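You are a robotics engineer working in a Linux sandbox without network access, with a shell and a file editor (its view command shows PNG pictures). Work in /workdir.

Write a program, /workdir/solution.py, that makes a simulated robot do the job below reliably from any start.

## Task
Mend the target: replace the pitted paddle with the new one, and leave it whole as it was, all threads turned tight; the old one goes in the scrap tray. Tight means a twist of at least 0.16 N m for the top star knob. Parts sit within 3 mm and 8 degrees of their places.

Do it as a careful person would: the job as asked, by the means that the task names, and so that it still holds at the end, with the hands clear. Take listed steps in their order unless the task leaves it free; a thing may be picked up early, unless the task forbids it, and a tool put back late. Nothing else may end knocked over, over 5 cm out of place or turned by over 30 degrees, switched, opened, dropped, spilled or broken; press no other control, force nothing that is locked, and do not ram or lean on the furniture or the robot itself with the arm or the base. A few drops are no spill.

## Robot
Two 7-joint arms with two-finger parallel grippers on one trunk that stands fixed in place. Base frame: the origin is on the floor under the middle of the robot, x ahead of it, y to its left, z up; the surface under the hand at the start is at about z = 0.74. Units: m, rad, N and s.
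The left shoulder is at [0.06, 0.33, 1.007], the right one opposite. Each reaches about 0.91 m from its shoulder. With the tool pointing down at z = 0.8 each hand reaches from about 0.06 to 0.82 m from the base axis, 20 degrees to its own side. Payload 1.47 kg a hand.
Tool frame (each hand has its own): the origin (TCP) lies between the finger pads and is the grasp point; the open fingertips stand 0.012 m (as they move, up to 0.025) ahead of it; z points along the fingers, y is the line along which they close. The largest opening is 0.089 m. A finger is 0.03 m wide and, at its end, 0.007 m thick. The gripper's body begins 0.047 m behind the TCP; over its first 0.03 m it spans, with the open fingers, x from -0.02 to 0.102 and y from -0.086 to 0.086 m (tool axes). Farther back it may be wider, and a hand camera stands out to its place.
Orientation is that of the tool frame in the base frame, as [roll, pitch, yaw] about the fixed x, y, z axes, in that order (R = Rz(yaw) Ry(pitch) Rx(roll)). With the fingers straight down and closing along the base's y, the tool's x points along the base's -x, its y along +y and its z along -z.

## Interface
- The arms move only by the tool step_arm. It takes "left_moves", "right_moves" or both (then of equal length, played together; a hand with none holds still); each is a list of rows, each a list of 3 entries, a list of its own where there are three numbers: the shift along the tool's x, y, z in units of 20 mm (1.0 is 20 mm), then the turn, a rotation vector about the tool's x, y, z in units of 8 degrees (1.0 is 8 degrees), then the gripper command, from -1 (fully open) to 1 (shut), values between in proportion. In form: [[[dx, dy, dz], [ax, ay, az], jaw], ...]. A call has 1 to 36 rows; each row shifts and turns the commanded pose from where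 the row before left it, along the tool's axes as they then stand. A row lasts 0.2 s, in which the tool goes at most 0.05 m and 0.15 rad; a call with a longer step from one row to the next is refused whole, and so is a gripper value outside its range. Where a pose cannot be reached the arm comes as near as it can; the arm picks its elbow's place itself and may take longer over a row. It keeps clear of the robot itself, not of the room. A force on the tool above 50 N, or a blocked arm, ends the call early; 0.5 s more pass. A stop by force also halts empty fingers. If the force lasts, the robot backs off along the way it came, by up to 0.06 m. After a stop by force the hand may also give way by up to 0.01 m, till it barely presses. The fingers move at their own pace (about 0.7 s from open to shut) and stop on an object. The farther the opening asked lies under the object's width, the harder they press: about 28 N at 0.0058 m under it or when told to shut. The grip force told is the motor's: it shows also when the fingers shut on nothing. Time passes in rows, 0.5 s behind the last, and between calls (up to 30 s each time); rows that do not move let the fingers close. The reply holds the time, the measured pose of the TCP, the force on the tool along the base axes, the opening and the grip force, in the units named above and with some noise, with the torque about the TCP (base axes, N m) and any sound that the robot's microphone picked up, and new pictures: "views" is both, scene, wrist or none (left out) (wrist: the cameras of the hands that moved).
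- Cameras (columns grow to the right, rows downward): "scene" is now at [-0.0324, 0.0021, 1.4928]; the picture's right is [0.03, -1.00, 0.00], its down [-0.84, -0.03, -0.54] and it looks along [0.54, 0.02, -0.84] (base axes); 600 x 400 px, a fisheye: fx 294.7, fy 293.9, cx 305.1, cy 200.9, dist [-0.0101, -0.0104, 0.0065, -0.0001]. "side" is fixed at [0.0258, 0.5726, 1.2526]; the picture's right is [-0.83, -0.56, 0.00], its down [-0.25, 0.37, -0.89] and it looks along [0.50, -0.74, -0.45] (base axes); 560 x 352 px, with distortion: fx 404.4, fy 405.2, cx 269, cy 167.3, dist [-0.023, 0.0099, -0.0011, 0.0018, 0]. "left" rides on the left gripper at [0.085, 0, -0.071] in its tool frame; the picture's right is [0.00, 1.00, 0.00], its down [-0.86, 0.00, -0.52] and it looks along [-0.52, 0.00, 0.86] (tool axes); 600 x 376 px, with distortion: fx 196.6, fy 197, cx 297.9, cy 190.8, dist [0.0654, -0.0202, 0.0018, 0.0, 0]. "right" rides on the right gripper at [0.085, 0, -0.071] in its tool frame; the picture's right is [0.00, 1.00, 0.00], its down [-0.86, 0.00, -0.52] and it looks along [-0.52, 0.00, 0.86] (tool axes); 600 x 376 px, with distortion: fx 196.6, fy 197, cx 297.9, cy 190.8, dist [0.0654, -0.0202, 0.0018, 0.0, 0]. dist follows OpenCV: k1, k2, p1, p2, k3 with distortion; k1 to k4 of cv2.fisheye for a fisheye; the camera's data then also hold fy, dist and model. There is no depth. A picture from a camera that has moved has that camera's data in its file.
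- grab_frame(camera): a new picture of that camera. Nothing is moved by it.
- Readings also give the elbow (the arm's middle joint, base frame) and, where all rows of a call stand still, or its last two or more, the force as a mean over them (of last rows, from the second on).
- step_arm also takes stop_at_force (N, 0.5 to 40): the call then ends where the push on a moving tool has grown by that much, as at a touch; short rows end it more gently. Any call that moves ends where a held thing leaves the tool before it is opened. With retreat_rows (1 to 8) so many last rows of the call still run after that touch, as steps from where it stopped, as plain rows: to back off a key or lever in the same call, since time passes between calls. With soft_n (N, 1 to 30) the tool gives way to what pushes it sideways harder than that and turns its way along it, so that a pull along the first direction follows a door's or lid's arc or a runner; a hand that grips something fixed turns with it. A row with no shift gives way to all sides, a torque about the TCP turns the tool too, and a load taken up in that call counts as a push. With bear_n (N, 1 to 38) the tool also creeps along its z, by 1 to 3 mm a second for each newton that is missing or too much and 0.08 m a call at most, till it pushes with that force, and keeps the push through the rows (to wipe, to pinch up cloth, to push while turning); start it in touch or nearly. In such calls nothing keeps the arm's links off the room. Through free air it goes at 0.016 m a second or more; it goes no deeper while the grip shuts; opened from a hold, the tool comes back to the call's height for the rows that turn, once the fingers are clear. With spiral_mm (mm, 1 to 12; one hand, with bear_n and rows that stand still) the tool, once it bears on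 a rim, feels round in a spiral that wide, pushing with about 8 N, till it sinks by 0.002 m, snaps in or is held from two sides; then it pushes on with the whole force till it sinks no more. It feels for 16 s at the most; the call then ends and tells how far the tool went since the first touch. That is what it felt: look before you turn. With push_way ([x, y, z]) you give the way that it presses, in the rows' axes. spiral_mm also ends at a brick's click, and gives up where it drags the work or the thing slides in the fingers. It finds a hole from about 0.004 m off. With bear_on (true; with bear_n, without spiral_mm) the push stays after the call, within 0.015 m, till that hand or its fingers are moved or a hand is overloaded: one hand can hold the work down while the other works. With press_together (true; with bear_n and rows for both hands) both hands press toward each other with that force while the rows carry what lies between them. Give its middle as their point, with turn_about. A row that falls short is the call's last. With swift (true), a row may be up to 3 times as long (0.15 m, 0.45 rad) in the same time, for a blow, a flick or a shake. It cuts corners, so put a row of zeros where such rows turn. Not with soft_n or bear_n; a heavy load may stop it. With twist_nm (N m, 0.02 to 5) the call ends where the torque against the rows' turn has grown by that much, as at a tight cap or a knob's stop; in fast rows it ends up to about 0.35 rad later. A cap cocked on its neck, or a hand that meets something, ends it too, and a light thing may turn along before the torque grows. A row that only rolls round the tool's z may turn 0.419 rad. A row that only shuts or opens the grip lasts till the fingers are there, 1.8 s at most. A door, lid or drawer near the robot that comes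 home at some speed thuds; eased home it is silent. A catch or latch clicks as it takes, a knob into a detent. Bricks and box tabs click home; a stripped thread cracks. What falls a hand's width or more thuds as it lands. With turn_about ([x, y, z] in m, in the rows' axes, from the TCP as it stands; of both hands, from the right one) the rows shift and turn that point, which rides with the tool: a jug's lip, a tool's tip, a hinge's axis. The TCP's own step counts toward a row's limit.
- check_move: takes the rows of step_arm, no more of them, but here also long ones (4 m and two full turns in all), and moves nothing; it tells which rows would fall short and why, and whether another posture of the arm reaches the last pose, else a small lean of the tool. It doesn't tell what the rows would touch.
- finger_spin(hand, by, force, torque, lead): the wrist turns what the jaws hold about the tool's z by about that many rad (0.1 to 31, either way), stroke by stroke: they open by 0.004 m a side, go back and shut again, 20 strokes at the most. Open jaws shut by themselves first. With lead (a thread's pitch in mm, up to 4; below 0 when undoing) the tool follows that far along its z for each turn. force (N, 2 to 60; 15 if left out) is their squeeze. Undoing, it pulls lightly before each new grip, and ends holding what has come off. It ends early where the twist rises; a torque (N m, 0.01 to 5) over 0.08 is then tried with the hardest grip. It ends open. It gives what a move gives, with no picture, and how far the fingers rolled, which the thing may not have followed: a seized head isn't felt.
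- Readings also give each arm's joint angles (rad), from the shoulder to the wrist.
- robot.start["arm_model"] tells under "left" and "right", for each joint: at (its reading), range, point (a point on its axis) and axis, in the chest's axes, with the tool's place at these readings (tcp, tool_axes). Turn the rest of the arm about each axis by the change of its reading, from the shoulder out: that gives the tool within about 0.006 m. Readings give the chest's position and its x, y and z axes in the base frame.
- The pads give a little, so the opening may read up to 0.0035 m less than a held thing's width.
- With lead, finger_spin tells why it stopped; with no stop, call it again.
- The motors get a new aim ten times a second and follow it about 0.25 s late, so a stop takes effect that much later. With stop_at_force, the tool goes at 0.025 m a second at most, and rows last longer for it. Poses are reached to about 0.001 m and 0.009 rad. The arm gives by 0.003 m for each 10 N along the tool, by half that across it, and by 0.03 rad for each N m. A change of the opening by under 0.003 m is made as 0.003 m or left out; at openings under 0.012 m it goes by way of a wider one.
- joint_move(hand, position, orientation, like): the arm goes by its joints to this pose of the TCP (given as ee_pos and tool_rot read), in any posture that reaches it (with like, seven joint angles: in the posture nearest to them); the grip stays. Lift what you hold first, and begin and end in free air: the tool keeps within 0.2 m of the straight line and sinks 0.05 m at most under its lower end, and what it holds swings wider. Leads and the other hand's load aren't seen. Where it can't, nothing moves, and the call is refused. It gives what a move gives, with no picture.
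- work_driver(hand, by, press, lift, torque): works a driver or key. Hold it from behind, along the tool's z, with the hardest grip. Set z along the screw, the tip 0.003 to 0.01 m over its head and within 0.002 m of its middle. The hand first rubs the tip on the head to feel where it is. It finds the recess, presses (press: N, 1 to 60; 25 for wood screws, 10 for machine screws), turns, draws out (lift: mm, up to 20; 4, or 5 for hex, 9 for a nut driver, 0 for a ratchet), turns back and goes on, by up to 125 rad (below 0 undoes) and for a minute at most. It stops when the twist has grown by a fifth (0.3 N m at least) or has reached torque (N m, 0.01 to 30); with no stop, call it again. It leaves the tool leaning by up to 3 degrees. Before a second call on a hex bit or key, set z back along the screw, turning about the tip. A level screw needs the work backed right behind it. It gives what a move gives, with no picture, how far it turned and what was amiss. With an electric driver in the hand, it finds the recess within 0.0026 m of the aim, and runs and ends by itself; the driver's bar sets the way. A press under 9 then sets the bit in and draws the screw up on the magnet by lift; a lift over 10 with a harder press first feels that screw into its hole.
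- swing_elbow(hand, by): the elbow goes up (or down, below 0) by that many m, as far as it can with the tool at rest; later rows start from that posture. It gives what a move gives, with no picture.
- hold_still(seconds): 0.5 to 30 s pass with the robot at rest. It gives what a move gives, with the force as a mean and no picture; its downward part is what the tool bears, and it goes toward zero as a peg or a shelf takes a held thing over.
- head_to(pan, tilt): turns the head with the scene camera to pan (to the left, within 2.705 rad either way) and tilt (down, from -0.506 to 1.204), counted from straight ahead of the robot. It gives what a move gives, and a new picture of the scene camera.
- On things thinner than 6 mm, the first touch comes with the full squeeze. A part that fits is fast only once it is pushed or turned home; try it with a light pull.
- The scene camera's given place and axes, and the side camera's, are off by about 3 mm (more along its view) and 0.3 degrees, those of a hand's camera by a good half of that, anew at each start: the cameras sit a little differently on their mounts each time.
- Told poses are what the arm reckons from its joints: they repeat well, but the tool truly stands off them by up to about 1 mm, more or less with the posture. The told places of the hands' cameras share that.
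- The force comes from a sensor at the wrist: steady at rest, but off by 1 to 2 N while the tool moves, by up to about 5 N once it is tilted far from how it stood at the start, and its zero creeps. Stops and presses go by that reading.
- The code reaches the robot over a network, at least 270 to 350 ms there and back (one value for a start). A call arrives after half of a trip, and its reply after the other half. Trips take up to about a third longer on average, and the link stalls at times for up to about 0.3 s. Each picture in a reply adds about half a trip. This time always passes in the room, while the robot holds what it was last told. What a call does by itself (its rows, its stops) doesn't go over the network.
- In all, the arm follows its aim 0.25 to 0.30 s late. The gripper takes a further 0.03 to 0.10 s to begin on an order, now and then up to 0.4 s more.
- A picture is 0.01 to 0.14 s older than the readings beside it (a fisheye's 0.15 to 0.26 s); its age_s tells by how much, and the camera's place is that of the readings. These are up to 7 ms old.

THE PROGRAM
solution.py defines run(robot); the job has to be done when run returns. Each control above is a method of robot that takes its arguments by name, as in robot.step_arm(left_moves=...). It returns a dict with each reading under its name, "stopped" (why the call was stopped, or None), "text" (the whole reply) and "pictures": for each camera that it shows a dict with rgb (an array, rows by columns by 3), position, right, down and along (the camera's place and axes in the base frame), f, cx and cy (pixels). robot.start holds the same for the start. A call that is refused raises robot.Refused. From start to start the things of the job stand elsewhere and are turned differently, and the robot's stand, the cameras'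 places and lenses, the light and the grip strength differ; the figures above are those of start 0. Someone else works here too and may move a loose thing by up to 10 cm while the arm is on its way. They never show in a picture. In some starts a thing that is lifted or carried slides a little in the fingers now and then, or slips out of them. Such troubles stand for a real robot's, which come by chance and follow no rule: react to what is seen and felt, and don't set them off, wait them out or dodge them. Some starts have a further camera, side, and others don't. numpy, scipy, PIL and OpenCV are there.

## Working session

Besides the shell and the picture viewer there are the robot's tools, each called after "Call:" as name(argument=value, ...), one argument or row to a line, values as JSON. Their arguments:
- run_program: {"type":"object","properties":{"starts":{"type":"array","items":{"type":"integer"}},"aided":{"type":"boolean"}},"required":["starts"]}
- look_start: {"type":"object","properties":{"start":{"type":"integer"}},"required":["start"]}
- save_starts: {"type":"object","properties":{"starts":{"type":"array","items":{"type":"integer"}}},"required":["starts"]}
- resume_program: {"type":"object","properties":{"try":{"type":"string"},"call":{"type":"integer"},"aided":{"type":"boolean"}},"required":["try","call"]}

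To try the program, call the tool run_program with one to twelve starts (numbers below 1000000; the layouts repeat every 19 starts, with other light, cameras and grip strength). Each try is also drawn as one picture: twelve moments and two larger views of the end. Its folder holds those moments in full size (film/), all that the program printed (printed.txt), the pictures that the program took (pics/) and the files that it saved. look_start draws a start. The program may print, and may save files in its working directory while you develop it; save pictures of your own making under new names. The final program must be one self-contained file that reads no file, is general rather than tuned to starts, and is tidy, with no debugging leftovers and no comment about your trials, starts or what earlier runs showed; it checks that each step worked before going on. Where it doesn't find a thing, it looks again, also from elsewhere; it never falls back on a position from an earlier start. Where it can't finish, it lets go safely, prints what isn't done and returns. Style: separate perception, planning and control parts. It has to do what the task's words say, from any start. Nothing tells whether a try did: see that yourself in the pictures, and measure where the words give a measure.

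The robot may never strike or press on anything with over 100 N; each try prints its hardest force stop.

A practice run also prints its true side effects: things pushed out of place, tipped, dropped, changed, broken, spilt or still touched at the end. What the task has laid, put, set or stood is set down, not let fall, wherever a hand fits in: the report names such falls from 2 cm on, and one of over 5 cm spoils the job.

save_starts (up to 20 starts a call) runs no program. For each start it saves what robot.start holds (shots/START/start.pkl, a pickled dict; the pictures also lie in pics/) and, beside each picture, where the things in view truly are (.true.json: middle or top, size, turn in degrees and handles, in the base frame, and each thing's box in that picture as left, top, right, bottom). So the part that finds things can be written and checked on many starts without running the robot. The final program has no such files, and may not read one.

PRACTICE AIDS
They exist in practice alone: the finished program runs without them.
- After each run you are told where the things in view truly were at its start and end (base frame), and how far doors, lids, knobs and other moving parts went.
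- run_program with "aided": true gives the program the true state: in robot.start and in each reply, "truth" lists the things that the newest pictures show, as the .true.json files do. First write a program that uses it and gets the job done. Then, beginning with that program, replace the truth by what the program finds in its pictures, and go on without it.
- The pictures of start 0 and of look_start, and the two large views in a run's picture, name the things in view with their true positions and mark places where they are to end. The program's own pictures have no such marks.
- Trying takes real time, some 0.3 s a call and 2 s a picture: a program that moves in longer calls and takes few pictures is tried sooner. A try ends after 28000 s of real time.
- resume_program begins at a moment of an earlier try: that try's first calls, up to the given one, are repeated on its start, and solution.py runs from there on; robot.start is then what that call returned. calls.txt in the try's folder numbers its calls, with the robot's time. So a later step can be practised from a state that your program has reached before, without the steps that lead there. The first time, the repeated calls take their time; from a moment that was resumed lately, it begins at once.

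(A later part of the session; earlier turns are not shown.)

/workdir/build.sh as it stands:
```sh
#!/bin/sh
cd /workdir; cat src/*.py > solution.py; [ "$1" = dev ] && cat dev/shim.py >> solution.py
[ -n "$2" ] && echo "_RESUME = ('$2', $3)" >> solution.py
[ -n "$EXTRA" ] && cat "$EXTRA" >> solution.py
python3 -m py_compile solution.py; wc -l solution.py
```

```bash
cd /workdir; cat src/45_scene.py; cat dev/extra_white.py; cat dev/shim.py
```

```text
# ============================================================================
# Perception: what is believed about the scene
# ============================================================================

FURNITURE = ("stand", "block", "tray")
BELIEVED, CERTAIN = 0.55, 0.78
STAND_SPREAD, MOUNT_SPREAD = (5, 5, 0.3, 0.05, 0.05, 3), (1.5, 1.5, 2, 0.2, 0.2, 0.2)


class Scene:
    """Where the things are, which parts are on the post, and where the table is bare."""

    def __init__(self):
        self.things, self.stack = {}, list(AS_FOUND)
        self.mount = np.eye(4)
        self.plan, self.bare, self.tabletop, self.backdrop = None, None, None, None

    def pose(self, name):
        return self.things[name].pose

    def besides(self, *names):
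        return [body for name, body in self.things.items() if name not in names]

    def seat(self, name):
        return self.pose("stand") @ SEATS[name]

    def post(self, height):
        """The point on the post's axis at a height over the table."""
        return carry(self.pose("stand"), (0, 0, height))

    def on_axis(self, pose):
        return np.linalg.norm(pose[:2, 3] - self.post(0)[:2]) < 0.005

    def on_table(self, points):
        """Whether points lie over the part of the table where the work is done, as far as that is known."""
        return self.plan is None or self.tabletop[self.plan.cells(points)]

    def paddles(self):
        """The paddles on the post, from the bottom up."""
        return sorted(filter(is_paddle, self.stack), key=lambda name: SEATS[name][2, 3])

    def riders(self, stand):
        """The parts on the post, as they would be with the stand at that pose."""
        if "stand" not in self.things:
            return {part: Body(KINDS[part].shape, stand @ SEATS[part]) for part in self.stack}
        moved = stand @ inv(self.pose("stand"))
        return {part: Body(KINDS[part].shape, moved @ self.pose(part)) for part in self.stack}

    def put(self, name, pose):
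        """Records a thing's pose; what is on the post goes with the stand."""
        if name == "stand":
            self.things.update(self.riders(pose))
        elif name not in FURNITURE:
            if KINDS[name].reversible and tilt(pose) > 90:
                pose = pose @ turn(X, 180)
            self.stack = [part for part in self.stack if part != name]
            if self.on_axis(pose) and 0.04 < pose[2, 3] - TABLE < POST_TOP + KNOB_HALF and tilt(pose) < 15:
                self.stack.append(name)
        self.things[name] = Body(KINDS[name].shape, pose)

    def around(self, name, pose):
        """The other things, as they would stand if this one were at that pose."""
        if name != "stand":
            return self.besides(name)
        return self.besides(name, *self.stack) + list(self.riders(pose).values())

    def refine(self, name, pose, views, reach=1.0):
        """A pose fitted to the views from a first guess, and how well it agrees with them."""
        if name in FURNITURE:
            spread = (4 * reach, 4 * reach, 0.2, 0.05, 0.05, 4 * reach)
        elif self.on_axis(pose):
            pose = level(*self.post(pose[2, 3] - TABLE), heading(pose))
            spread = (0.7, 0.7, 2 * reach, 2, 2, 5 * reach)
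        else:
            spread = np.array([3, 3, 2, 3, 3, 5]) * reach
        spans = (8, 6, 4, 3, 2, 1.5, 1.5) if reach > 1 else (4, 3, 2, 1.5, 1.5)
        results = []
        for phase in (0, 20, 40) if name == "knob" else (0,):
            guess = Guess(KINDS[name].shape, pose @ turn(Z, phase), spread)
            fit(views, [guess], self.around(name, pose), spans)
            results.append((guess.pose, self.support(name, guess.pose, views, expected=reach <= 1)))
        return max(results, key=lambda result: result[1])

    def support(self, name, pose, views, expected):
        """From 0 to 1, how well the views bear out a thing at a pose, by its outline and its colour.

        Glare can hide the colour, so a good outline is enough where the thing is expected."""
        kind, others = KINDS[name], self.around(name, pose)
        body = Body(kind.shape, pose)
        share = agreement(views, body, others)[0]
        if name not in ("knob", "white paddle"):
            share *= max(ramp(colour_match(views, body, kind.mark, others), 0.1, 0.45), 0.68 * expected)
        if name in FURNITURE or self.on_axis(pose):
            return share
        buried, afloat = self.height(body.place[None]) < 0.0045, self.height(carry(pose, kind.shape.corners)) > 0.004
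        return 0.0 if buried else 0.8 * share if afloat or not self.on_table(body.place) else share

    def height(self, points):
        """The least distance of some points from the table and from what stands on it."""
        solids = [self.things[name] for name in FURNITURE if name in self.things]
        return np.min([points[:, 2] - TABLE] + [solid.distance(points) for solid in solids])

    def confirm(self, name, views):
        """Whether the views show a thing near where it is believed to be; if so, its pose is brought up to date.

        A paddle on the post may have swung. The white one is too faint to draw a fit, so it is always searched for."""
        for reach in (1.0, 2.5) if name != "white paddle" else ():
            pose, share = self.refine(name, self.pose(name), views, reach)
            if share > BELIEVED + 0.05 * (reach > 1):
                self.put(name, pose)
                return True
        return name in self.paddles() and self.choose(name, self.on_post(name, views), views)

    def on_post(self, name, views):
        """The likeliest poses of a part at its seat, if that is free, and lodged on the top of the post."""
        if name in FURNITURE or any(SEATS[part] is SEATS[name] for part in self.stack if part != name):
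            return []
        swung = [spun(self.seat(name), yaw) for yaw in range(0, 360, 3 if is_paddle(name) else 360)]
        swung.sort(key=lambda pose: -self.support(name, pose, views, False))
        return swung[:3] + [level(*self.post(POST_TOP + 0.01), heading(self.pose(name)))]

    def has_left(self, name, view):
        """Whether a view shows clearly that a thing is no longer where it was."""
        _, length = agreement([view], self.things[name], self.besides(name))
        return length > 60 and self.refine(name, self.pose(name), [view])[1] < 0.45

    def candidates(self, name, views, area=WORK_AREA):
        """Poses at which the views' colours suggest the thing to be."""
        if name == "white paddle":
            return []
        kind, riders = KINDS[name], self.stack if name == "stand" else []
        marks = [Body(kind.mark, np.eye(4))]
        marks += [Body(KINDS[part].mark, SEATS[part]) for part in riders if KINDS[part].mark.tints[0] in HUES]
        bases = [base for base in FURNITURE if KINDS[base].mark.tints[0] != kind.mark.tints[0]]
        plan = Plan(views, self.besides(name, *bases, *riders), area)
        if name in FURNITURE or is_paddle(name):
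            return plan.search(marks, kind.rests, kind.period, 6)
        odds = np.where(self.on_table(plan.grid), 1.0, 0.3)
        return [pose for rest in kind.rests for pose in plan.search(marks, [rest], kind.period, 4, odds)]

    def choose(self, name, poses, views):
        """Takes the pose that fits the views best, if it fits well."""
        pose, share = self.best_of(name, poses, views)
        if share <= BELIEVED + 0.1:
            return False
        if name == "stand":
            pose = max((pose, pose @ turn(Z, 180)), key=lambda stand: self.riders_seen(stand, views))
        else:
            pose, _ = max((pose, share), self.best_of(name, self.lookalikes(name, pose), views), key=lambda r: r[1])
        self.put(name, pose)
        return True

    def best_of(self, name, poses, views):
        return max((self.refine(name, pose, views, 2.5) for pose in poses), key=lambda r: r[1], default=(None, 0.0))

    def lookalikes(self, name, pose):
        """Other poses in the same place that are easily taken for this one."""
        kind = KINDS[name]
        if name in FURNITURE:
            return [pose @ turn(Z, 90 if name == "tray" else 180)]
        if self.on_axis(pose):
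            return []
        if is_paddle(name):
            return [level(*carry(pose, (hub + slide, 0, 0))[:2], 0, heading(pose) + about) @ rest
                    for about, hub in ((0, 0.0), (180, DISC_AT + DISC_RADIUS))
                    for slide in np.linspace(-0.03, 0.03, 5) for rest in kind.rests[:2]]
        return [level(*pose[:2, 3], pose[2, 3] - rest[2, 3], yaw) @ rest for rest in kind.rests
                for yaw in (range(0, kind.period, 30) if 45 < tilt(rest) < 135 else (0,))]

    def update_block(self, place, views):
        """Brings the peg block up to date, unless it is known to stand well away from a place."""
        block = self.things.get("block")
        if block is None or block.distance(place[None])[0] < 0.05 and not self.confirm("block", views):
            self.choose("block", self.candidates("block", views), views)

    def riders_seen(self, stand, views):
        """How well the views bear out the paddles on a stand at that pose; this tells its front from its back."""
        riders = self.riders(stand)
        guesses = [Guess(body.shape, body.pose, (1, 1, 1, 1, 2, 3)) for name, body in riders.items() if is_paddle(name)]
        fit(views, guesses, spans=(3, 2))
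        return sum(agreement(views, guess, [g for g in guesses if g is not guess])[0] for guess in guesses)

    def find_stand(self, views):
        """Finds the stand while the camera's place on the hand is still uncertain, by fitting both."""
        pose, _ = self.best_of("stand", self.candidates("stand", views), views)
        if pose is None:
            return False
        stand = Guess(KINDS["stand"].shape, pose, STAND_SPREAD)
        fit(views, [stand], self.around("stand", pose), mount=Guess(None, self.mount, MOUNT_SPREAD))
        return self.choose("stand", [stand.pose], views)

    def calibrate(self, views):
        """Fits the stand and its parts together with the camera's place on the hand, from views all round them."""
        stand = Guess(KINDS["stand"].shape, self.pose("stand"), STAND_SPREAD)
        parts = {name: Guess(KINDS[name].shape, self.pose(name), (4, 4, 1, 1, 2, 4)) for name in self.stack}
        mount = Guess(None, self.mount, MOUNT_SPREAD)
        fit(views, [stand, *parts.values()], self.besides("stand", *parts), (8, 6, 4, 3, 2, 1.5, 1.5), mount)
        if agreement(views, stand, parts.values())[0] < 0.8:
            return False
        self.mount = mount.pose
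        self.put("stand", stand.pose)
        for name, part in parts.items():
            self.put(name, part.pose)
        return True

    def grip_on(self, name, view, tool, grip):
        """A held part's pose in the tool's frame, fitted from how it lay there before, and how far to believe it."""
        results = []
        for pitch, sunk in ((0, 0), (0, 0.004), (10, 0), (-10, 0), (20, 0.003), (-20, 0.003)):
            start = tool @ shift(*grip[:3, 3] + sunk * Z) @ turn(Y, pitch) @ shift(*-grip[:3, 3]) @ grip
            for phase in (0, 20, 40) if name == "knob" else (0,):
                guess = Guess(KINDS[name].shape, start @ turn(Z, phase), (2, 0.6, 3, 0.5, 3, 3), tool)
                fit([view], [guess], self.besides(name), (5, 4, 3, 2, 1.5, 1.5))
                found = inv(tool) @ guess.pose
                slid, leaned = gap(grip, found)[0], abs(untwist(found @ inv(grip))[4])
                results.append((found, agreement([view], guess, self.besides(name))[0] - 10 * slid - 0.008 * leaned))
            best = max(results, key=lambda result: result[1])
            if best[1] > CERTAIN:
                break
        return best

    def map_table(self, views):
        """Finds the bare table: what has its colour and joins up with the part in front of the target."""
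        self.plan = plan = Plan(views, self.besides("block", "tray"))
        plain = plan.layers("table", [TABLE])[TABLE] > 0.45
        known = plan.depth(plan.footprint(self.besides())) > -0.015
        behind = plan.grid[..., 0] > self.post(0)[0]
        patches, _ = ndimage.label(plan.depth(plain | known) > 0.012)
        self.bare = plain & (plan.depth(np.isin(patches, patches[~behind]) & (patches > 0)) > -0.018)
        self.tabletop = plan.depth(ndimage.binary_fill_holes(self.bare | known)) > -0.015
        self.backdrop = Backdrop(plan, behind & ~self.bare & ~known)

    def mark_clutter(self, view, held):
        """Strikes from the bare table what one more view shows to be covered."""
        pixels = view.project(self.plan.at(TABLE))
        covered = view.clear_of(self.besides("block", "tray") + [held]) * (1 - view.likeness("table"))
        self.bare &= ~ndimage.binary_opening(sample(covered, pixels) > 0.7, iterations=2)
AS_MENDED = AS_FOUND
_K = {}
def _knock(job):
    r, sc, name = job.right, job.scene, 'white paddle'
    rng = np.random.default_rng(int(abs(sc.post(0)[0]) * 1e5))
    total = rng.choice([7, -7, 14, -18, 33]); _say('KNOCK', total)
    for a in ([total] if abs(total) < 20 else [total / 2, total]):
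        line = spun(sc.seat(name), a); tool = pinch_pose(sc, name, line); back = tool @ shift(z=-0.05)
        job.go_above(back, 0.07)
        if not (r.feel(back, 3) or r.feel(tool, 3)):
            for o in (0.013, 0.005, 0.02): r.grip(o)
        r.move(r.aim @ shift(z=-0.05), 0.02); job.go_above(r.aim)
_lift = Job.lift
def _lift2(self):
    if self.held == 'knob' and 'knob' in self.scene.stack and not _K.get('a'):
        _K['a'] = 1; r = self.right
        r.feel(shift(z=0.012) @ r.aim, 5); r.feel(shift(z=-0.03) @ r.aim, 3); r.grip(0.05); _say('LEFT ON TIP')
        raise Setback('test: left on the tip')
    _lift(self)
Job.lift = _lift2
_so = Job.slide_on
def _so2(self, seat, slack):
    _K['n'] = _K.get('n', 0) + 1
    if _K['n'] == 1:
        self.grip = shift(*self.grip[:3, 3] + (0.004, 0, -0.003)) @ turn(Y, 8) @ shift(*-self.grip[:3, 3]) @ self.grip; _say('WRONG LEAN')
    _so(self, seat, slack)
    if not _K.get('b'):
        _K['b'] = 1; self.right.grip(0.05); _say('LEFT ON TIP 2')
        raise Setback('test: left on the tip')
Job.slide_on = _so2
_steps = Job.steps
def _st(self):
    s = _steps(self)
    return [s[0], ('knock', lambda: _knock(self)), s[-1]] + ([s[1], s[8], s[-1]] if _KNOB else [])
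Job.steps = _st
_KNOB = True


# ---------------- dev shim (never in the final file) ----------------
import pickle as _pk, traceback as _tb, time as _tm, sys as _sys, builtins as _bi
np.set_printoptions(precision=4, suppress=True, linewidth=220)
_LOG = open('trace.txt', 'w', buffering=1); _STATE = {'t': 0.0, 'truth': {}}
def _say(*a): _bi.print('%6.1f' % _STATE['t'], *a, file=_LOG)
def print(*a):
    _say('PRINT', *a); _STATE['n'] = _STATE.get('n', 0) + 1; _STATE['n'] < 3 and _bi.print('%.0f' % _STATE['t'], *a)
_RESUME = None
class _Rec:
    def __init__(s, r):
        s._r = r; s.start = r.start; s.Refused = r.Refused; s._f = open('rec.pkl', 'wb'); _pk.dump(('start', {}, r.start), s._f); s._n = 0
        s._old = []
        if _RESUME:
            f = open('/workdir/runs/%s/rec.pkl' % _RESUME[0], 'rb'); s._old = [_pk.load(f) for _ in range(_RESUME[1] + 1)]
            s.start = s._old[0][2]; s._f = open('rec.pkl', 'wb'); _pk.dump(s._old[0], s._f)
    def __getattr__(s, name):
        def call(**kw):
            s._n += 1
            try:
                if s._n < len(s._old):
                    assert s._old[s._n][0] == name, (s._n, name); rep = s._old[s._n][2]
                    if isinstance(rep, str): raise s.Refused(rep)
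                else: rep = getattr(s._r, name)(**kw)
            except s.Refused as e:
                _pk.dump((name, kw, str(e)), s._f); _say('REFUSED', name, e); raise
            _pk.dump((name, kw, rep), s._f); s._f.flush()
            _STATE['t'] = rep.get('time_s', _STATE['t'])
            if name == 'grab_frame':
                _STATE['truth'] = [t for t in rep.get('truth', []) if 'centre' in t and 'yaw' in t]
            else:
                h = 'left' if 'left_moves' in kw or kw.get('hand') == 'left' else 'right'
                who = [f.name for f in _tb.extract_stack()[:-1] if f.name not in ('call', 'follow', 'run', 'attempt', 'do', '<lambda>', '<module>', 'run_path', '_run_code', '_run_module_code', '_run_module_as_main', 'wrapped', '_main')][-3:]
                opts = {k: v for k, v in kw.items() if not k.endswith('moves') and k not in ('push_way', 'position', 'orientation', 'like', 'hand')}
                extra = ' / '.join(l for l in rep['text'].split('\n') if not l.startswith(('left_', 'right_', 'chest', 'head', 'truth', 'time', 'left j', 'right j')))
                _say('#%d' % s._n, '.'.join(who), h[0], len(kw.get(h + '_moves', [])), opts or '', np.array(rep[h + '_ee_pos']), 'F', rep[h + '_contact_force'], 'Tz', rep[h + '_ft_torque'][2], 'w', rep[h + '_grip_width'], extra[:130].replace('stopped in row', 'STOP').replace('the force on the tool changed by as much as was asked; the commanded pose now lies on', 'force'))
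            return rep
        return call
_NAMES = {'stand': 'target stand', 'block': 'wooden peg block', 'tray': 'scrap tray', 'knob': 'top star knob', 'upper sleeve': 'brass sleeve', 'lower sleeve': 'brass sleeve'}
def _err(name, pose):
    c = carry(pose, (0.0405, 0, 0) if is_paddle(name) else (0, 0, {'stand': 0.086, 'block': 0.025, 'tray': 0.015}.get(name, 0)))
    T = [t for t in _STATE['truth'] if t['name'] == _NAMES.get(name, name)]
    if not T: return 'at %s yaw %.1f tilt %.1f' % (pose[:3, 3], heading(pose), tilt(pose))
    t = min(T, key=lambda t: np.linalg.norm(c - t['centre']))
    return 'at %s err %s yaw %.1f/%.0f tilt %.1f/%.0f' % (pose[:3, 3].round(3), ((c - t['centre']) * 1000).round(1), heading(pose), t['yaw'], tilt(pose), t['tilt'])
def _hook(cls, meth, after):
    f = getattr(cls, meth)
    def wrapped(*a, **k):
        r = f(*a, **k); after(r, *a); return r
    setattr(cls, meth, wrapped)
_hook(Scene, 'refine', lambda r, s, name, pose, views, *x: _say('   refine', name, len(views), '%.2f' % r[1], _err(name, r[0])))
_hook(Scene, 'calibrate', lambda r, s, v: _say('   calibrate', r, untwist(s.mount) * [1e3, 1e3, 1e3, 1, 1, 1], *['\n          %s %s' % (n, _err(n, s.pose(n))) for n in ['stand'] + s.stack]))
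_hook(Scene, 'grip_on', lambda R, s, name, view, tool, grip: (r := R[0]) is None or _say('   grip_on', name, 'belief %.2f' % R[1],  'change %s share %.2f %s' % (np.r_[(r - grip)[:3, 3] * 1000, untwist(r @ inv(grip))[3:]].round(1), agreement([view], Body(KINDS[name].shape, tool @ r), s.besides(name))[0], _err(name, tool @ r))))
_hook(Job, 'planned_grasp', lambda r, s, name, cl=None: _say('   grasp', name, 'clutter %.4f' % clearance(r, s.grasp.opening, cl, False) if cl else '', 'back %.3f' % clearance(r, s.grasp.opening, [s.scene.backdrop], False), 'cost %.1f open %.3f%s' % (s.grasp.cost, s.grasp.opening, ' MAKESHIFT lean %.0f' % (180 - tilt(r)) if s.grasp.makeshift else ''), s.grasp.local[:3, 3], 'yaw %.0f' % wrist_yaw(r), 'room %.4f' % clearance(r, s.grasp.opening, s.scene.besides(name))))
_hook(Arm, 'follow', lambda r, s, *a: _say('      off', (untwist(inv(s.aim) @ s.pose)[3:]).round(1), ((s.place - s.aim[:3, 3]) * 1000).round(1)))
_hook(Job, 'attempt', lambda r, s, title, step: _say('=====', title, r))
_CASES = open('cases.pkl', 'wb')
def _case(cls, meth):
    f = getattr(cls, meth)
    def wrapped(s, *a):
        state = ({n: b.pose for n, b in s.things.items()}, list(s.stack), s.mount)
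        enc = lambda x: ('view', x.n, x.pose) if isinstance(x, View) else [enc(y) for y in x] if isinstance(x, list) else x
        r = f(s, *a); _pk.dump((meth, [enc(x) for x in a], state, r), _CASES); _CASES.flush(); return r
    setattr(cls, meth, wrapped)
_case(Scene, 'refine'); _case(Scene, 'grip_on')
_hook(Job, 'view', lambda r, s: setattr(r, 'n', s.robot._n))
_main = run
def run(robot):
    t0 = _tm.process_time()
    try: _main(_Rec(robot))
    except Exception: _say('CRASH', _tb.format_exc()); _bi.print('CRASH')
    _say('END cpu %.0f' % (_tm.process_time() - t0))
```

```bash
cd /workdir; grep -nE "PRINT|=====|CRASH|KNOCK|true_up|_knock|TIP|LEAN" runs/040_start12/trace.txt | cut -c1-260 | head -70; echo; grep -nE "PRINT|=====|CRASH|KNOCK|true_up|_knock|white paddle" runs/040_start7/trace.txt | cut -c1-220 | head -50
```

```text
70:  34.2 ===== find the target and the new paddle True
71:  34.2 KNOCK 14
72:  52.4 #17 _knock.go_above.travel r 32  [ 0.5961 -0.1619  0.9842] F [0.6, 0.6, -0.4] Tz 0.04 w 0.07 right hand out of reach, approached as far as the arm can: row 26 (row 26: the arm is stretched; short by 0.005 m and 0.122 rad)
74:  52.4 PRINT Trying to knock: the right arm did not get where it was sent
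78:  63.0 KNOCK 14
79:  70.5 #20 _knock.go_above.travel r 30  [ 0.6164 -0.1768  0.9854] F [-0.4, 1.6, 0.2] Tz 0.1 w 0.07 
81:  76.8 #21 _knock.feel r 27 {'stop_at_force': 3} [ 0.6161 -0.1768  0.8501] F [-0.4, 1.8, 0.5] Tz 0.11 w 0.07 
83:  79.6 #22 _knock.feel r 10 {'stop_at_force': 3} [ 0.594  -0.1571  0.809 ] F [-0.6, 1.7, 0.5] Tz 0.09 w 0.07 
85:  81.1 #23 _knock.grip r 1  [ 0.5944 -0.1577  0.8093] F [-0.3, 1.7, 0.4] Tz 0.11 w 0.0133 
87:  82.8 #24 _knock.grip r 1  [ 0.5944 -0.1577  0.8093] F [-0.4, 1.6, 0.4] Tz 0.11 w 0.0044 
89:  84.1 #25 _knock.grip r 1  [ 0.5944 -0.1577  0.8093] F [-0.3, 1.5, 0.4] Tz 0.1 w 0.0196 
91:  85.6 #26 _knock.move r 3  [ 0.6155 -0.176   0.85  ] F [-0.7, 1.7, 0.3] Tz 0.09 w 0.0196 
93:  87.6 #27 _knock.go_above.travel r 5  [ 0.6159 -0.1765  0.9851] F [-0.3, 2.1, 0.3] Tz 0.12 w 0.0196 
95:  87.6 ===== knock True
116: 108.8 #34 true_up.go_above.travel r 29  [ 0.5715 -0.1598  0.9847] F [-0.3, 0.0, 0.3] Tz 0.0 w 0.0704 
118: 110.9 #35 inspect_target.true_up.feel r 6 {'stop_at_force': 3} [ 0.5713 -0.1596  0.96  ] F [-0.3, -0.2, 0.2] Tz 0.01 w 0.0704 
120: 114.0 #36 inspect_target.true_up.feel r 11 {'stop_at_force': 3} [ 0.5712 -0.1603  0.9094] F [-0.2, -0.1, 0.0] Tz 0.0 w 0.0704 
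122: 115.5 #37 inspect_target.true_up.grip r 1  [ 0.5714 -0.1602  0.9097] F [0.0, -0.1, 0.2] Tz 0.0 w 0.0124 
124: 116.8 #38 inspect_target.true_up.grip r 1  [ 0.5714 -0.1601  0.9096] F [-0.1, -0.1, 0.1] Tz 0.01 w 0.0053 
126: 118.0 #39 inspect_target.true_up.grip r 1  [ 0.5714 -0.1602  0.9097] F [-0.1, 0.0, 0.1] Tz 0.0 w 0.0201 
128: 119.5 #40 inspect_target.true_up.move r 3  [ 0.5715 -0.1597  0.9595] F [-0.1, -0.1, -0.2] Tz 0.0 w 0.0201 
130: 121.8 #41 true_up.view_from.travel r 6  [ 0.5315 -0.1042  0.9846] F [-0.4, -0.1, -0.2] Tz -0.01 w 0.0201 
132: 124.8 #43 true_up.view_from.travel r 8  [ 0.5322 -0.1041  0.985 ] F [0.1, -0.2, 0.0] Tz 0.0 w 0.0201 
135: 130.2 #45 true_up.go_above.travel r 19  [ 0.4931 -0.0495  0.9853] F [-0.2, -0.1, 0.0] Tz -0.01 w 0.0695 
137: 134.1 #46 inspect_target.true_up.feel r 15 {'stop_at_force': 3} [ 0.4929 -0.0494  0.9116] F [-0.4, -0.2, 0.2] Tz 0.0 w 0.0695 
139: 137.1 #47 inspect_target.true_up.feel r 11 {'stop_at_force': 3} [ 0.4927 -0.0493  0.8617] F [-0.2, -0.3, 0.0] Tz 0.0 w 0.0695 
141: 138.6 #48 inspect_target.true_up.grip r 1  [ 0.4926 -0.0494  0.8617] F [-0.2, -0.4, 0.0] Tz 0.0 w 0.0128 
143: 139.9 #49 inspect_target.true_up.grip r 1  [ 0.4926 -0.0494  0.8617] F [-0.3, -0.3, 0.1] Tz 0.0 w 0.0056 
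145: 141.2 #50 inspect_target.true_up.grip r 1  [ 0.4926 -0.0494  0.8616] F [-0.2, -0.3, 0.0] Tz 0.0 w 0.0196 
147: 142.7 #51 inspect_target.true_up.move r 3  [ 0.4929 -0.049   0.9111] F [-0.6, -0.3, -0.5] Tz 0.0 w 0.0196 
149: 144.9 #52 true_up.view_from.travel r 7  [ 0.5321 -0.1042  0.9844] F [-0.2, -0.1, -0.2] Tz -0.01 w 0.0196 
151: 148.0 #54 true_up.view_from.travel r 8  [ 0.5322 -0.1047  0.9848] F [-0.4, -0.1, -0.2] Tz 0.0 w 0.0196 
154: 155.8 #56 true_up.go_above.travel r 31  [ 0.5994 -0.198   0.9848] F [-0.6, 2.7, 0.5] Tz 0.11 w 0.07 
156: 162.3 #57 inspect_target.true_up.feel r 28 {'stop_at_force': 3} [ 0.5992 -0.199   0.8464] F [-1.0, 2.2, 0.5] Tz 0.07 w 0.07 
158: 165.3 #58 inspect_target.true_up.feel r 11 {'stop_at_force': 3} [ 0.5803 -0.1726  0.808 ] F [-1.0, 2.2, 0.8] Tz 0.06 w 0.07 
160: 166.8 #59 inspect_target.true_up.grip r 1  [ 0.5805 -0.1729  0.8081] F [-0.9, 2.2, 0.8] Tz 0.06 w 0.0133 
162: 168.1 #60 inspect_target.true_up.grip r 1  [ 0.5806 -0.1729  0.8081] F [-0.8, 2.3, 0.8] Tz 0.07 w 0.0044 
164: 169.4 #61 inspect_target.true_up.grip r 1  [ 0.5806 -0.1729  0.8081] F [-0.9, 2.2, 0.7] Tz 0.07 w 0.0204 
166: 171.0 #62 inspect_target.true_up.move r 3  [ 0.599  -0.1987  0.8463] F [-0.8, 2.2, 0.8] Tz 0.08 w 0.0204 
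168: 174.9 #63 true_up.view_from.travel r 14  [ 0.5319 -0.1041  0.985 ] F [-0.2, 0.1, 0.2] Tz -0.01 w 0.0204 
170: 177.9 #65 true_up.view_from.travel r 8  [ 0.5324 -0.1047  0.9845] F [-0.2, 0.1, -0.1] Tz -0.01 w 0.0204 
175: 177.9 ===== check the target True
257: 293.6 LEFT ON TIP
258: 293.6 PRINT Trying to unscrew the knob: test: left on the tip
336: 355.4 ===== unscrew the knob True
362: 373.9 WRONG LEAN
379: 416.9 LEFT ON TIP 2
380: 416.9 PRINT Trying to screw the knob on tight: test: left on the tip
482: 573.3 ===== screw the knob on tight True
502: 582.5 PRINT Trying to check the target: the yellow paddle is not where it was
579: 663.7 PRINT Trying to check the target: the yellow paddle is not to be found
656: 740.5 PRINT Trying to check the target: the yellow paddle is not to be found
733: 819.5 PRINT Trying to check the target: the yellow paddle is not to be found
810: 895.4 PRINT Trying to check the target: the yellow paddle is not to be found
887: 970.9 PRINT Trying to check the target: the yellow paddle is not to be found
964:1048.1 PRINT Trying to check the target: the yellow paddle is not to be found
1041:1125.5 PRINT Trying to check the target: the yellow paddle is not to be found
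1042:1125.5 ===== check the target False
1045:1132.3 ===== let go and draw back True
1046:1132.3 PRINT Not done: check the target

26:          white paddle at [ 0.372 -0.079  0.789] err [-0.1 -1.3 -0.1] yaw -105.2/-105 tilt 0.3/0 
70:  33.5 ===== find the target and the new paddle True
71:  33.5 KNOCK -18
72:  52.1 #17 _knock.go_above.travel r 36  [ 0.3224 -0.1573  0.985 ] F [-0.1, 0.0, 0.4] Tz 0.02 w 0.0699 
73:  54.3 #18 _knock.go_above.travel r 7  [ 0.3122 -0.172   0.9849] F [-0.2, 0.5, 0.5] Tz -0.04 w 0.0699 
75:  60.7 #19 _knock.feel r 27 {'stop_at_force': 3} [ 0.3118 -0.1725  0.88  ] F [-0.2, 0.2, 0.1] Tz -0.02 w 0.0699 right hand out of reach, approached as far as the arm can: row 22 (row 22: the arm would meet the robot's
77:  62.4 #20 _knock.move r 3  [ 0.2963 -0.1965  0.9208] F [-0.2, 0.3, 0.0] Tz -0.03 w 0.0699 
79:  64.0 #21 _knock.go_above.travel r 4  [ 0.296  -0.1965  0.9848] F [0.0, 0.2, 0.0] Tz -0.01 w 0.0699 
81:  64.0 ===== knock True
90:          white paddle at [ 0.372 -0.079  0.789] err [-0.2 -1.  -0.3] yaw -105.2/-105 tilt 0.5/0 
96:  76.6    refine white paddle 3 0.89 at [ 0.372 -0.079  0.789] err [-0.3 -1.4 -0.5] yaw -105.1/-105 tilt 0.4/0
97:  76.6    refine white paddle 3 0.89 at [ 0.372 -0.079  0.789] err [-0.3 -1.4 -0.5] yaw -105.1/-105 tilt 0.3/0
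98:  76.6    refine white paddle 3 0.89 at [ 0.372 -0.079  0.789] err [-0.3 -1.4 -0.5] yaw -105.1/-105 tilt 0.4/0
101:  76.6 ===== check the target True
197: 212.4 PRINT Trying to unscrew the knob: test: left on the tip
270: 264.3 ===== unscrew the knob True
326: 352.1 PRINT Trying to screw the knob on tight: test: left on the tip
424: 502.9 ===== screw the knob on tight True
435:          white paddle at [ 0.373 -0.08   0.789] err [-0.5 -1.1 -0.4] yaw -106.1/-106 tilt 0.4/0 
439: 511.8    refine white paddle 3 0.84 at [ 0.373 -0.08   0.789] err [-0.6 -1.3 -0.4] yaw -106.2/-106 tilt 0.3/0
440: 511.8    refine white paddle 3 0.85 at [ 0.373 -0.08   0.789] err [-0.6 -1.3 -0.4] yaw -106.2/-106 tilt 0.3/0
441: 511.8    refine white paddle 3 0.84 at [ 0.373 -0.08   0.789] err [-0.6 -1.3 -0.4] yaw -106.2/-106 tilt 0.3/0
444: 519.1 #174 true_up.go_above.travel r 13  [ 0.354  -0.1461  0.9849] F [0.3, -0.4, 0.7] Tz 0.0 w 0.0705 
446: 521.1 #175 inspect_target.true_up.feel r 6 {'stop_at_force': 3} [ 0.3544 -0.1458  0.9595] F [0.0, -0.5, 0.9] Tz 0.01 w 0.0705 
448: 524.0 #176 inspect_target.true_up.feel r 10 {'stop_at_force': 3} [ 0.3545 -0.1461  0.9097] F [0.1, -0.5, 0.6] Tz 0.01 w 0.0705 
450: 525.4 #177 inspect_target.true_up.grip r 1  [ 0.3539 -0.1465  0.9092] F [0.2, -0.5, 0.8] Tz 0.0 w 0.0128 
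452: 526.6 #178 inspect_target.true_up.grip r 1  [ 0.3539 -0.1465  0.9093] F [0.2, -0.5, 0.8] Tz 0.0 w 0.0055 
454: 527.8 #179 inspect_target.true_up.grip r 1  [ 0.3539 -0.1465  0.9093] F [0.1, -0.6, 0.9] Tz 0.01 w 0.0197 
456: 529.2 #180 inspect_target.true_up.move r 3  [ 0.3542 -0.1461  0.9599] F [0.1, -0.9, 0.7] Tz 0.0 w 0.0197 
458: 531.3 #181 true_up.view_from.travel r 6  [ 0.373 -0.08   0.985] F [0.1, -0.4, 0.8] Tz 0.01 w 0.0197 
460: 534.1 #183 true_up.view_from.travel r 8  [ 0.3727 -0.081   0.9852] F [0.2, -0.6, 0.6] Tz 0.01 w 0.0197 
463: 534.1 ===== check the target True
466: 541.6 ===== let go and draw back True
```

```bash
cd /workdir; cat src/10_geometry.py src/20_models.py
```

```text
import functools
import itertools

import cv2
import numpy as np
from scipy import ndimage
from scipy.spatial import KDTree
from scipy.spatial.transform import Rotation

# ============================================================================
# Geometry: poses are 4 x 4 matrices, lengths are metres, angles are degrees
# ============================================================================

X, Y, Z = np.eye(3)


def shift(x=0.0, y=0.0, z=0.0):
    pose = np.eye(4)
    pose[:3, 3] = x, y, z
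    return pose


def turn(axis, degrees=1.0):
    pose = np.eye(4)
    pose[:3, :3] = Rotation.from_rotvec(np.radians(degrees) * np.asarray(axis, float)).as_matrix()
    return pose


def twist(values):
    """A small motion, given as three shifts and a rotation vector."""
    return shift(*values[:3]) @ turn(values[3:])


def untwist(pose):
    return np.r_[pose[:3, 3], Rotation.from_matrix(pose[:3, :3]).as_rotvec(degrees=True)]


def inv(pose):
    return np.linalg.inv(pose)


def carry(pose, points):
    return np.asarray(points, float) @ pose[:3, :3].T + pose[:3, 3]


def unit(vectors):
    return vectors / np.maximum(np.linalg.norm(vectors, axis=-1, keepdims=True), 1e-12)


def wrap(degrees):
    return (degrees + 180.0) % 360.0 - 180.0


def heading(pose):
    """The compass direction of a pose's x axis."""
    return np.degrees(np.arctan2(pose[1, 0], pose[0, 0]))


def tilt(pose):
    """The angle between a pose's z axis and the vertical."""
    return np.degrees(np.arccos(np.clip(pose[2, 2], -1.0, 1.0)))


def level(x, y, z, yaw=0.0):
    return shift(x, y, z) @ turn(Z, yaw)


def spun(pose, degrees):
    """A pose turned on the spot about the vertical."""
    return level(*pose[:3, 3], degrees) @ shift(*-pose[:3, 3]) @ pose


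def gap(a, b):
    """Distance and angle between two poses."""
    step = untwist(inv(a) @ b)
    return np.linalg.norm(step[:3]), np.linalg.norm(step[3:])


def blend(a, b, share):
    pose = a @ turn(untwist(inv(a) @ b)[3:], share)
    pose[:3, 3] = a[:3, 3] + share * (b[:3, 3] - a[:3, 3])
    return pose


class Prism:
    """A convex polygon drawn out along z, of one material (its tint)."""

    FACES = 34

    def __init__(self, polygon, low, high, tint, place=np.eye(4)):
        count = len(polygon)
        below = np.c_[polygon, np.full(count, low)]
        above = np.c_[polygon, np.full(count, high)]
        sides = unit(np.cross(np.roll(below, -1, 0) - below, Z))
        normals = np.vstack([sides, Z, -Z]) @ place[:3, :3].T
        below, above = carry(place, below), carry(place, above)
        offsets = np.sum(normals * np.vstack([below, above[0], below[0]]), 1)
        spare = self.FACES - count - 2
        self.normals = np.vstack([normals, np.tile(normals[0], (spare, 1))])
        self.offsets = np.r_[offsets, np.full(spare, offsets[0])]
        side = np.arange(count)
        self.starts = np.vstack([above, below, below])
        self.ends = np.vstack([np.roll(above, -1, 0), np.roll(below, -1, 0), above])
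        self.between = np.c_[np.tile(side, 3), np.r_[np.repeat([count, count + 1], count), np.roll(side, 1)]]
        self.corners = np.vstack([below, above])
        self.middle = self.corners.mean(0)
        self.tint = tint

    def skin(self, spacing):
        """Points spread over the prism's surface."""
        def run(start, end):
            return np.linspace(start, end, 2 + int(np.linalg.norm(end - start, axis=-1).max() / spacing)).reshape(-1, 3)

        rings = np.split(self.corners, 2)
        rims = [np.vstack([run(a, b) for a, b in zip(ring, np.roll(ring, -1, 0))]) for ring in rings]
        points = np.vstack([run(*rims)] + [run(rim, rim.mean(0)) for rim in rims])
        return points[np.unique(np.round(points / spacing * 1.5), axis=0, return_index=True)[1]]


def box(xs, ys, zs, tint, place=np.eye(4)):
    (x0, x1), (y0, y1) = sorted(xs), sorted(ys)
    return Prism(np.array([[x0, y0], [x1, y0], [x1, y1], [x0, y1]]), *zs, tint, place)


def cylinder(radius, low, high, tint, place=np.eye(4)):
    angles = np.linspace(0, 2 * np.pi, Prism.FACES - 2, endpoint=False)
    return Prism(1.003 * radius * np.c_[np.cos(angles), np.sin(angles)], low, high, tint, place)


class Shape:
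    """A rigid thing made of prisms."""

    def __init__(self, prisms):
        self.prisms = prisms
        self.normals = np.array([p.normals for p in prisms])
        self.offsets = np.array([p.offsets for p in prisms])
        self.corners = np.vstack([p.corners for p in prisms])
        self.tints = np.array([p.tint for p in prisms])
        self.middle = (self.corners.min(0) + self.corners.max(0)) / 2
        self.radius = np.linalg.norm(self.corners - self.middle, axis=1).max()

    def cast(self, eye, rays):
        """For each ray from the eye: how far it goes to the shape, and the tint that it meets."""
        slope = (rays @ self.normals.reshape(-1, 3).T).reshape(len(rays), *self.offsets.shape)
        slope[np.abs(slope) < 1e-9] = 1e-9
        reach = (self.offsets - self.normals @ eye) / slope
        enter = np.where(slope < 0, reach, -np.inf).max(2)
        leave = np.where(slope > 0, reach, np.inf).min(2)
        enter[(enter > leave) | (enter < 0)] = np.inf
        return enter.min(1), np.where(np.isfinite(enter.min(1)), self.tints[enter.argmin(1)], "")

    def distance(self, points):
        """How far points lie outside the shape, at the least."""
        return np.min([(points @ p.normals.T - p.offsets).max(1) for p in self.prisms], 0)

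    def outline(self, eye, spacing):
        """Points on the outlines of the prisms as the eye sees them, with outward directions and tints."""
        points, outward, tints = [], [], []
        for prism in self.prisms:
            facing = (prism.normals @ eye > prism.offsets)[prism.between]
            rim = facing[:, 0] != facing[:, 1]
            if not rim.any():
                continue
            start, run = prism.starts[rim], prism.ends[rim] - prism.starts[rim]
            sight = start + run / 2 - eye
            across = np.cross(run, unit(sight))
            length = np.linalg.norm(across, axis=1) / np.linalg.norm(sight, axis=1)
            total = np.cumsum(length)
            at = np.arange(spacing / 2, total[-1], spacing)
            edge = np.searchsorted(total, at)
            spots = start[edge] + run[edge] * (1 - (total[edge] - at) / length[edge])[:, None]
            across = unit(across[edge])
            points.append(spots)
            outward.append(across * np.sign(np.sum(across * (spots - prism.middle), 1))[:, None])
            tints += [prism.tint] * len(at)
        return np.vstack(points), np.vstack(outward), np.array(tints, dtype=self.tints.dtype)


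class Body:
    """A shape at a pose in the base frame."""

    def __init__(self, shape, pose):
        self.shape, self.pose = shape, pose

    @property
    def place(self):
        return self.pose[:3, 3]

    @property
    def middle(self):
        return carry(self.pose, self.shape.middle)

    @property
    def peak(self):
        corners = carry(self.pose, self.shape.corners)
        return corners[corners[:, 2].argmax()]

    def distance(self, points):
        result = np.linalg.norm(points - self.middle, axis=1) - self.shape.radius
        near = result < 0.05
        if near.any():
            result[near] = self.shape.distance(carry(inv(self.pose), points[near]))
        return result


# ============================================================================
# Models: the sizes of the things and of the hand
# ============================================================================

TABLE = 0.74
HUB_RADIUS, HUB_HALF, BORE_RADIUS = 0.010, 0.013, 0.005
DISC_AT, DISC_RADIUS, PLATE_HALF, ARM_HALF = 0.068, 0.0222, 0.0015, 0.006
SLEEVE_RADIUS, SLEEVE_HALF, CHAMFER = 0.009, 0.011, 0.0009
KNOB_RADIUS, KNOB_HALF, BOSS_RADIUS = 0.0168, 0.014, 0.009
POST_TOP, THREAD_PITCH, THREAD_LEAD_IN, THREAD_TURNS = 0.172, 0.00125, 0.004, 6.0
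TRAY_HALF, TRAY_LIP, TRAY_RIM, TRAY_FLOOR = (0.075, 0.090), 0.004, 0.030, 0.004

OPEN, PALM = 0.0888, 0.047
DOWN = turn(Y, 180)


def both(size):
    return -size, size


def tube(radius, half, tint):
    return [cylinder(radius, *both(half - CHAMFER), tint), cylinder(radius - CHAMFER, *both(half), tint),
            cylinder(BORE_RADIUS, *both(half + 0.00005), "bore")]


class Kind:
    """A sort of thing: its shape, the coloured mark to look for, the ways it can lie, and the turn that repeats it.

    A part that goes on the post has its origin in the middle of its bore, which runs along z. It is 2 * half long
    and girth wide where it is gripped."""

    def __init__(self, prisms, mark, rests, period=360, half=0.0, girth=0.0, reversible=False):
        self.shape, self.mark = Shape(prisms), Shape(mark)
        self.rests = [shift(z=TABLE) @ rest for rest in rests]
        self.period, self.half, self.girth, self.reversible = period, half, girth, reversible


def paddle_kind(tint):
    blade = [box((HUB_RADIUS - 0.001, DISC_AT - DISC_RADIUS + 0.002), both(PLATE_HALF), both(ARM_HALF), tint),
             cylinder(DISC_RADIUS, *both(PLATE_HALF), tint, shift(DISC_AT) @ turn(X, 90))]
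    rests = shift(z=0.014) @ turn(Y, -7), shift(z=HUB_RADIUS) @ turn(Y, 3) @ turn(X, 90)
    rests = [shift(z=raised) @ rest for raised in (0, 0.012) for rest in rests]
    return Kind(tube(HUB_RADIUS, HUB_HALF, "steel") + blade, blade, rests, 360, HUB_HALF, 2 * HUB_RADIUS, True)


def sleeve_kind():
    prisms = tube(SLEEVE_RADIUS, SLEEVE_HALF, "brass")
    rests = shift(z=SLEEVE_HALF), shift(z=SLEEVE_RADIUS) @ turn(Y, 90)
    return Kind(prisms, prisms[:1], rests, 180, SLEEVE_HALF, 2 * SLEEVE_RADIUS, True)


def knob_kind():
    top = KNOB_HALF - 0.0012
    prisms = [cylinder(BOSS_RADIUS, -KNOB_HALF, 0, "black"), cylinder(0.0142, 0, top, "black")]
    prisms += [cylinder(0.005, 0, top, "black", turn(Z, 30 + 60 * i) @ shift(KNOB_RADIUS - 0.005)) for i in range(6)]
    rests = [shift(z=height) @ turn(Y, lean) for height, lean in ((0.014, 0), (0.014, 180), (0.014, 63), (0.016, 90))]
    return Kind(prisms, prisms, rests, 360, KNOB_HALF, 2 * KNOB_RADIUS)


def stand_kind():
    base = box(both(0.075), both(0.060), (0, 0.010), "black")
    return Kind([base, cylinder(0.009, 0.010, 0.036, "black"), cylinder(0.004, 0.036, POST_TOP, "steel")],
                [base], [np.eye(4)])


def block_kind():
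    plate = box(both(0.055), both(0.105), (0, 0.014), "wood")
    pegs = [cylinder(radius, 0.014, top, "wood", shift(-0.035, y))
            for y in (-0.075, 0.0, 0.075) for radius, top in ((0.009, 0.025), (0.0045, 0.050))]
    return Kind([plate] + pegs, [plate], [np.eye(4)], 180)


def tray_kind():
    x, y = TRAY_HALF
    prisms = [box(both(x), both(y), (0, TRAY_FLOOR), "red")]
    for side, (inner, outer, low) in itertools.product((-1, 1), ((0.002, 0, 0), (0.001, TRAY_LIP, TRAY_RIM - 0.003))):
        prisms.append(box((side * (x - inner), side * (x + outer)), both(y), (low, TRAY_RIM), "red"))
        prisms.append(box(both(x), (side * (y - inner), side * (y + outer)), (low, TRAY_RIM), "red"))
    return Kind(prisms, [box(both(x + TRAY_LIP), both(y + TRAY_LIP), (0, TRAY_RIM), "red")], [np.eye(4)], 180)


KINDS = {"stand": stand_kind(), "block": block_kind(), "tray": tray_kind(), "knob": knob_kind(),
         "white paddle": paddle_kind("white"), "yellow paddle": paddle_kind("yellow"),
         "pitted paddle": paddle_kind("orange"), "new paddle": paddle_kind("orange"),
         "lower sleeve": sleeve_kind(), "upper sleeve": sleeve_kind()}

# Where each part sits on the stand, from the bottom up.
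SEATS = {"white paddle": shift(z=0.049), "lower sleeve": shift(z=0.073), "pitted paddle": level(0, 0, 0.097, 180),
         "upper sleeve": shift(z=0.121), "yellow paddle": shift(z=0.145), "knob": shift(z=0.174)}
AS_FOUND = tuple(SEATS)
AS_MENDED = tuple(name.replace("pitted", "new") for name in SEATS)
SEATS["new paddle"] = SEATS["pitted paddle"]


def is_paddle(name):
    return name.endswith("paddle")


def tip_reach(width):
    """How far the fingertips stand ahead of the tool's origin; they swing on a parallel linkage."""
    return np.sqrt(0.055 ** 2 - (width / 2 - 0.009) ** 2) - 0.0297


@functools.lru_cache(maxsize=None)
def hand_shape(width):
    """The two fingers, then the palm, the wrist and the camera's bracket, drawn out backwards."""
    tip, half = tip_reach(width), width / 2
    finger = np.array([[half, tip], [half, tip - 0.075], [half + 0.042, tip - 0.075], [half + 0.007, tip]])
    upright = turn(Z, 90) @ turn(X, 90)
    return Shape([Prism(finger, *both(0.015), "hand", turn(Z, side) @ upright) for side in (0, 180)] + [
        box(both(0.021), both(half + 0.042), (-0.2, -PALM), "hand"),
        cylinder(0.045, -0.2, -0.077, "hand"),
        box((0.03, 0.103), both(0.035), (-0.2, -PALM), "hand")])


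@functools.lru_cache(maxsize=None)
def hand_skin(width):
    prisms = hand_shape(width).prisms
    return np.vstack([p.skin(0.004) for p in prisms[:2]] + [p.skin(0.012) for p in prisms[2:]])
```

```bash
cd /workdir; EXTRA=dev/extra_white.py ./build.sh dev
```

```text
2122 solution.py
```

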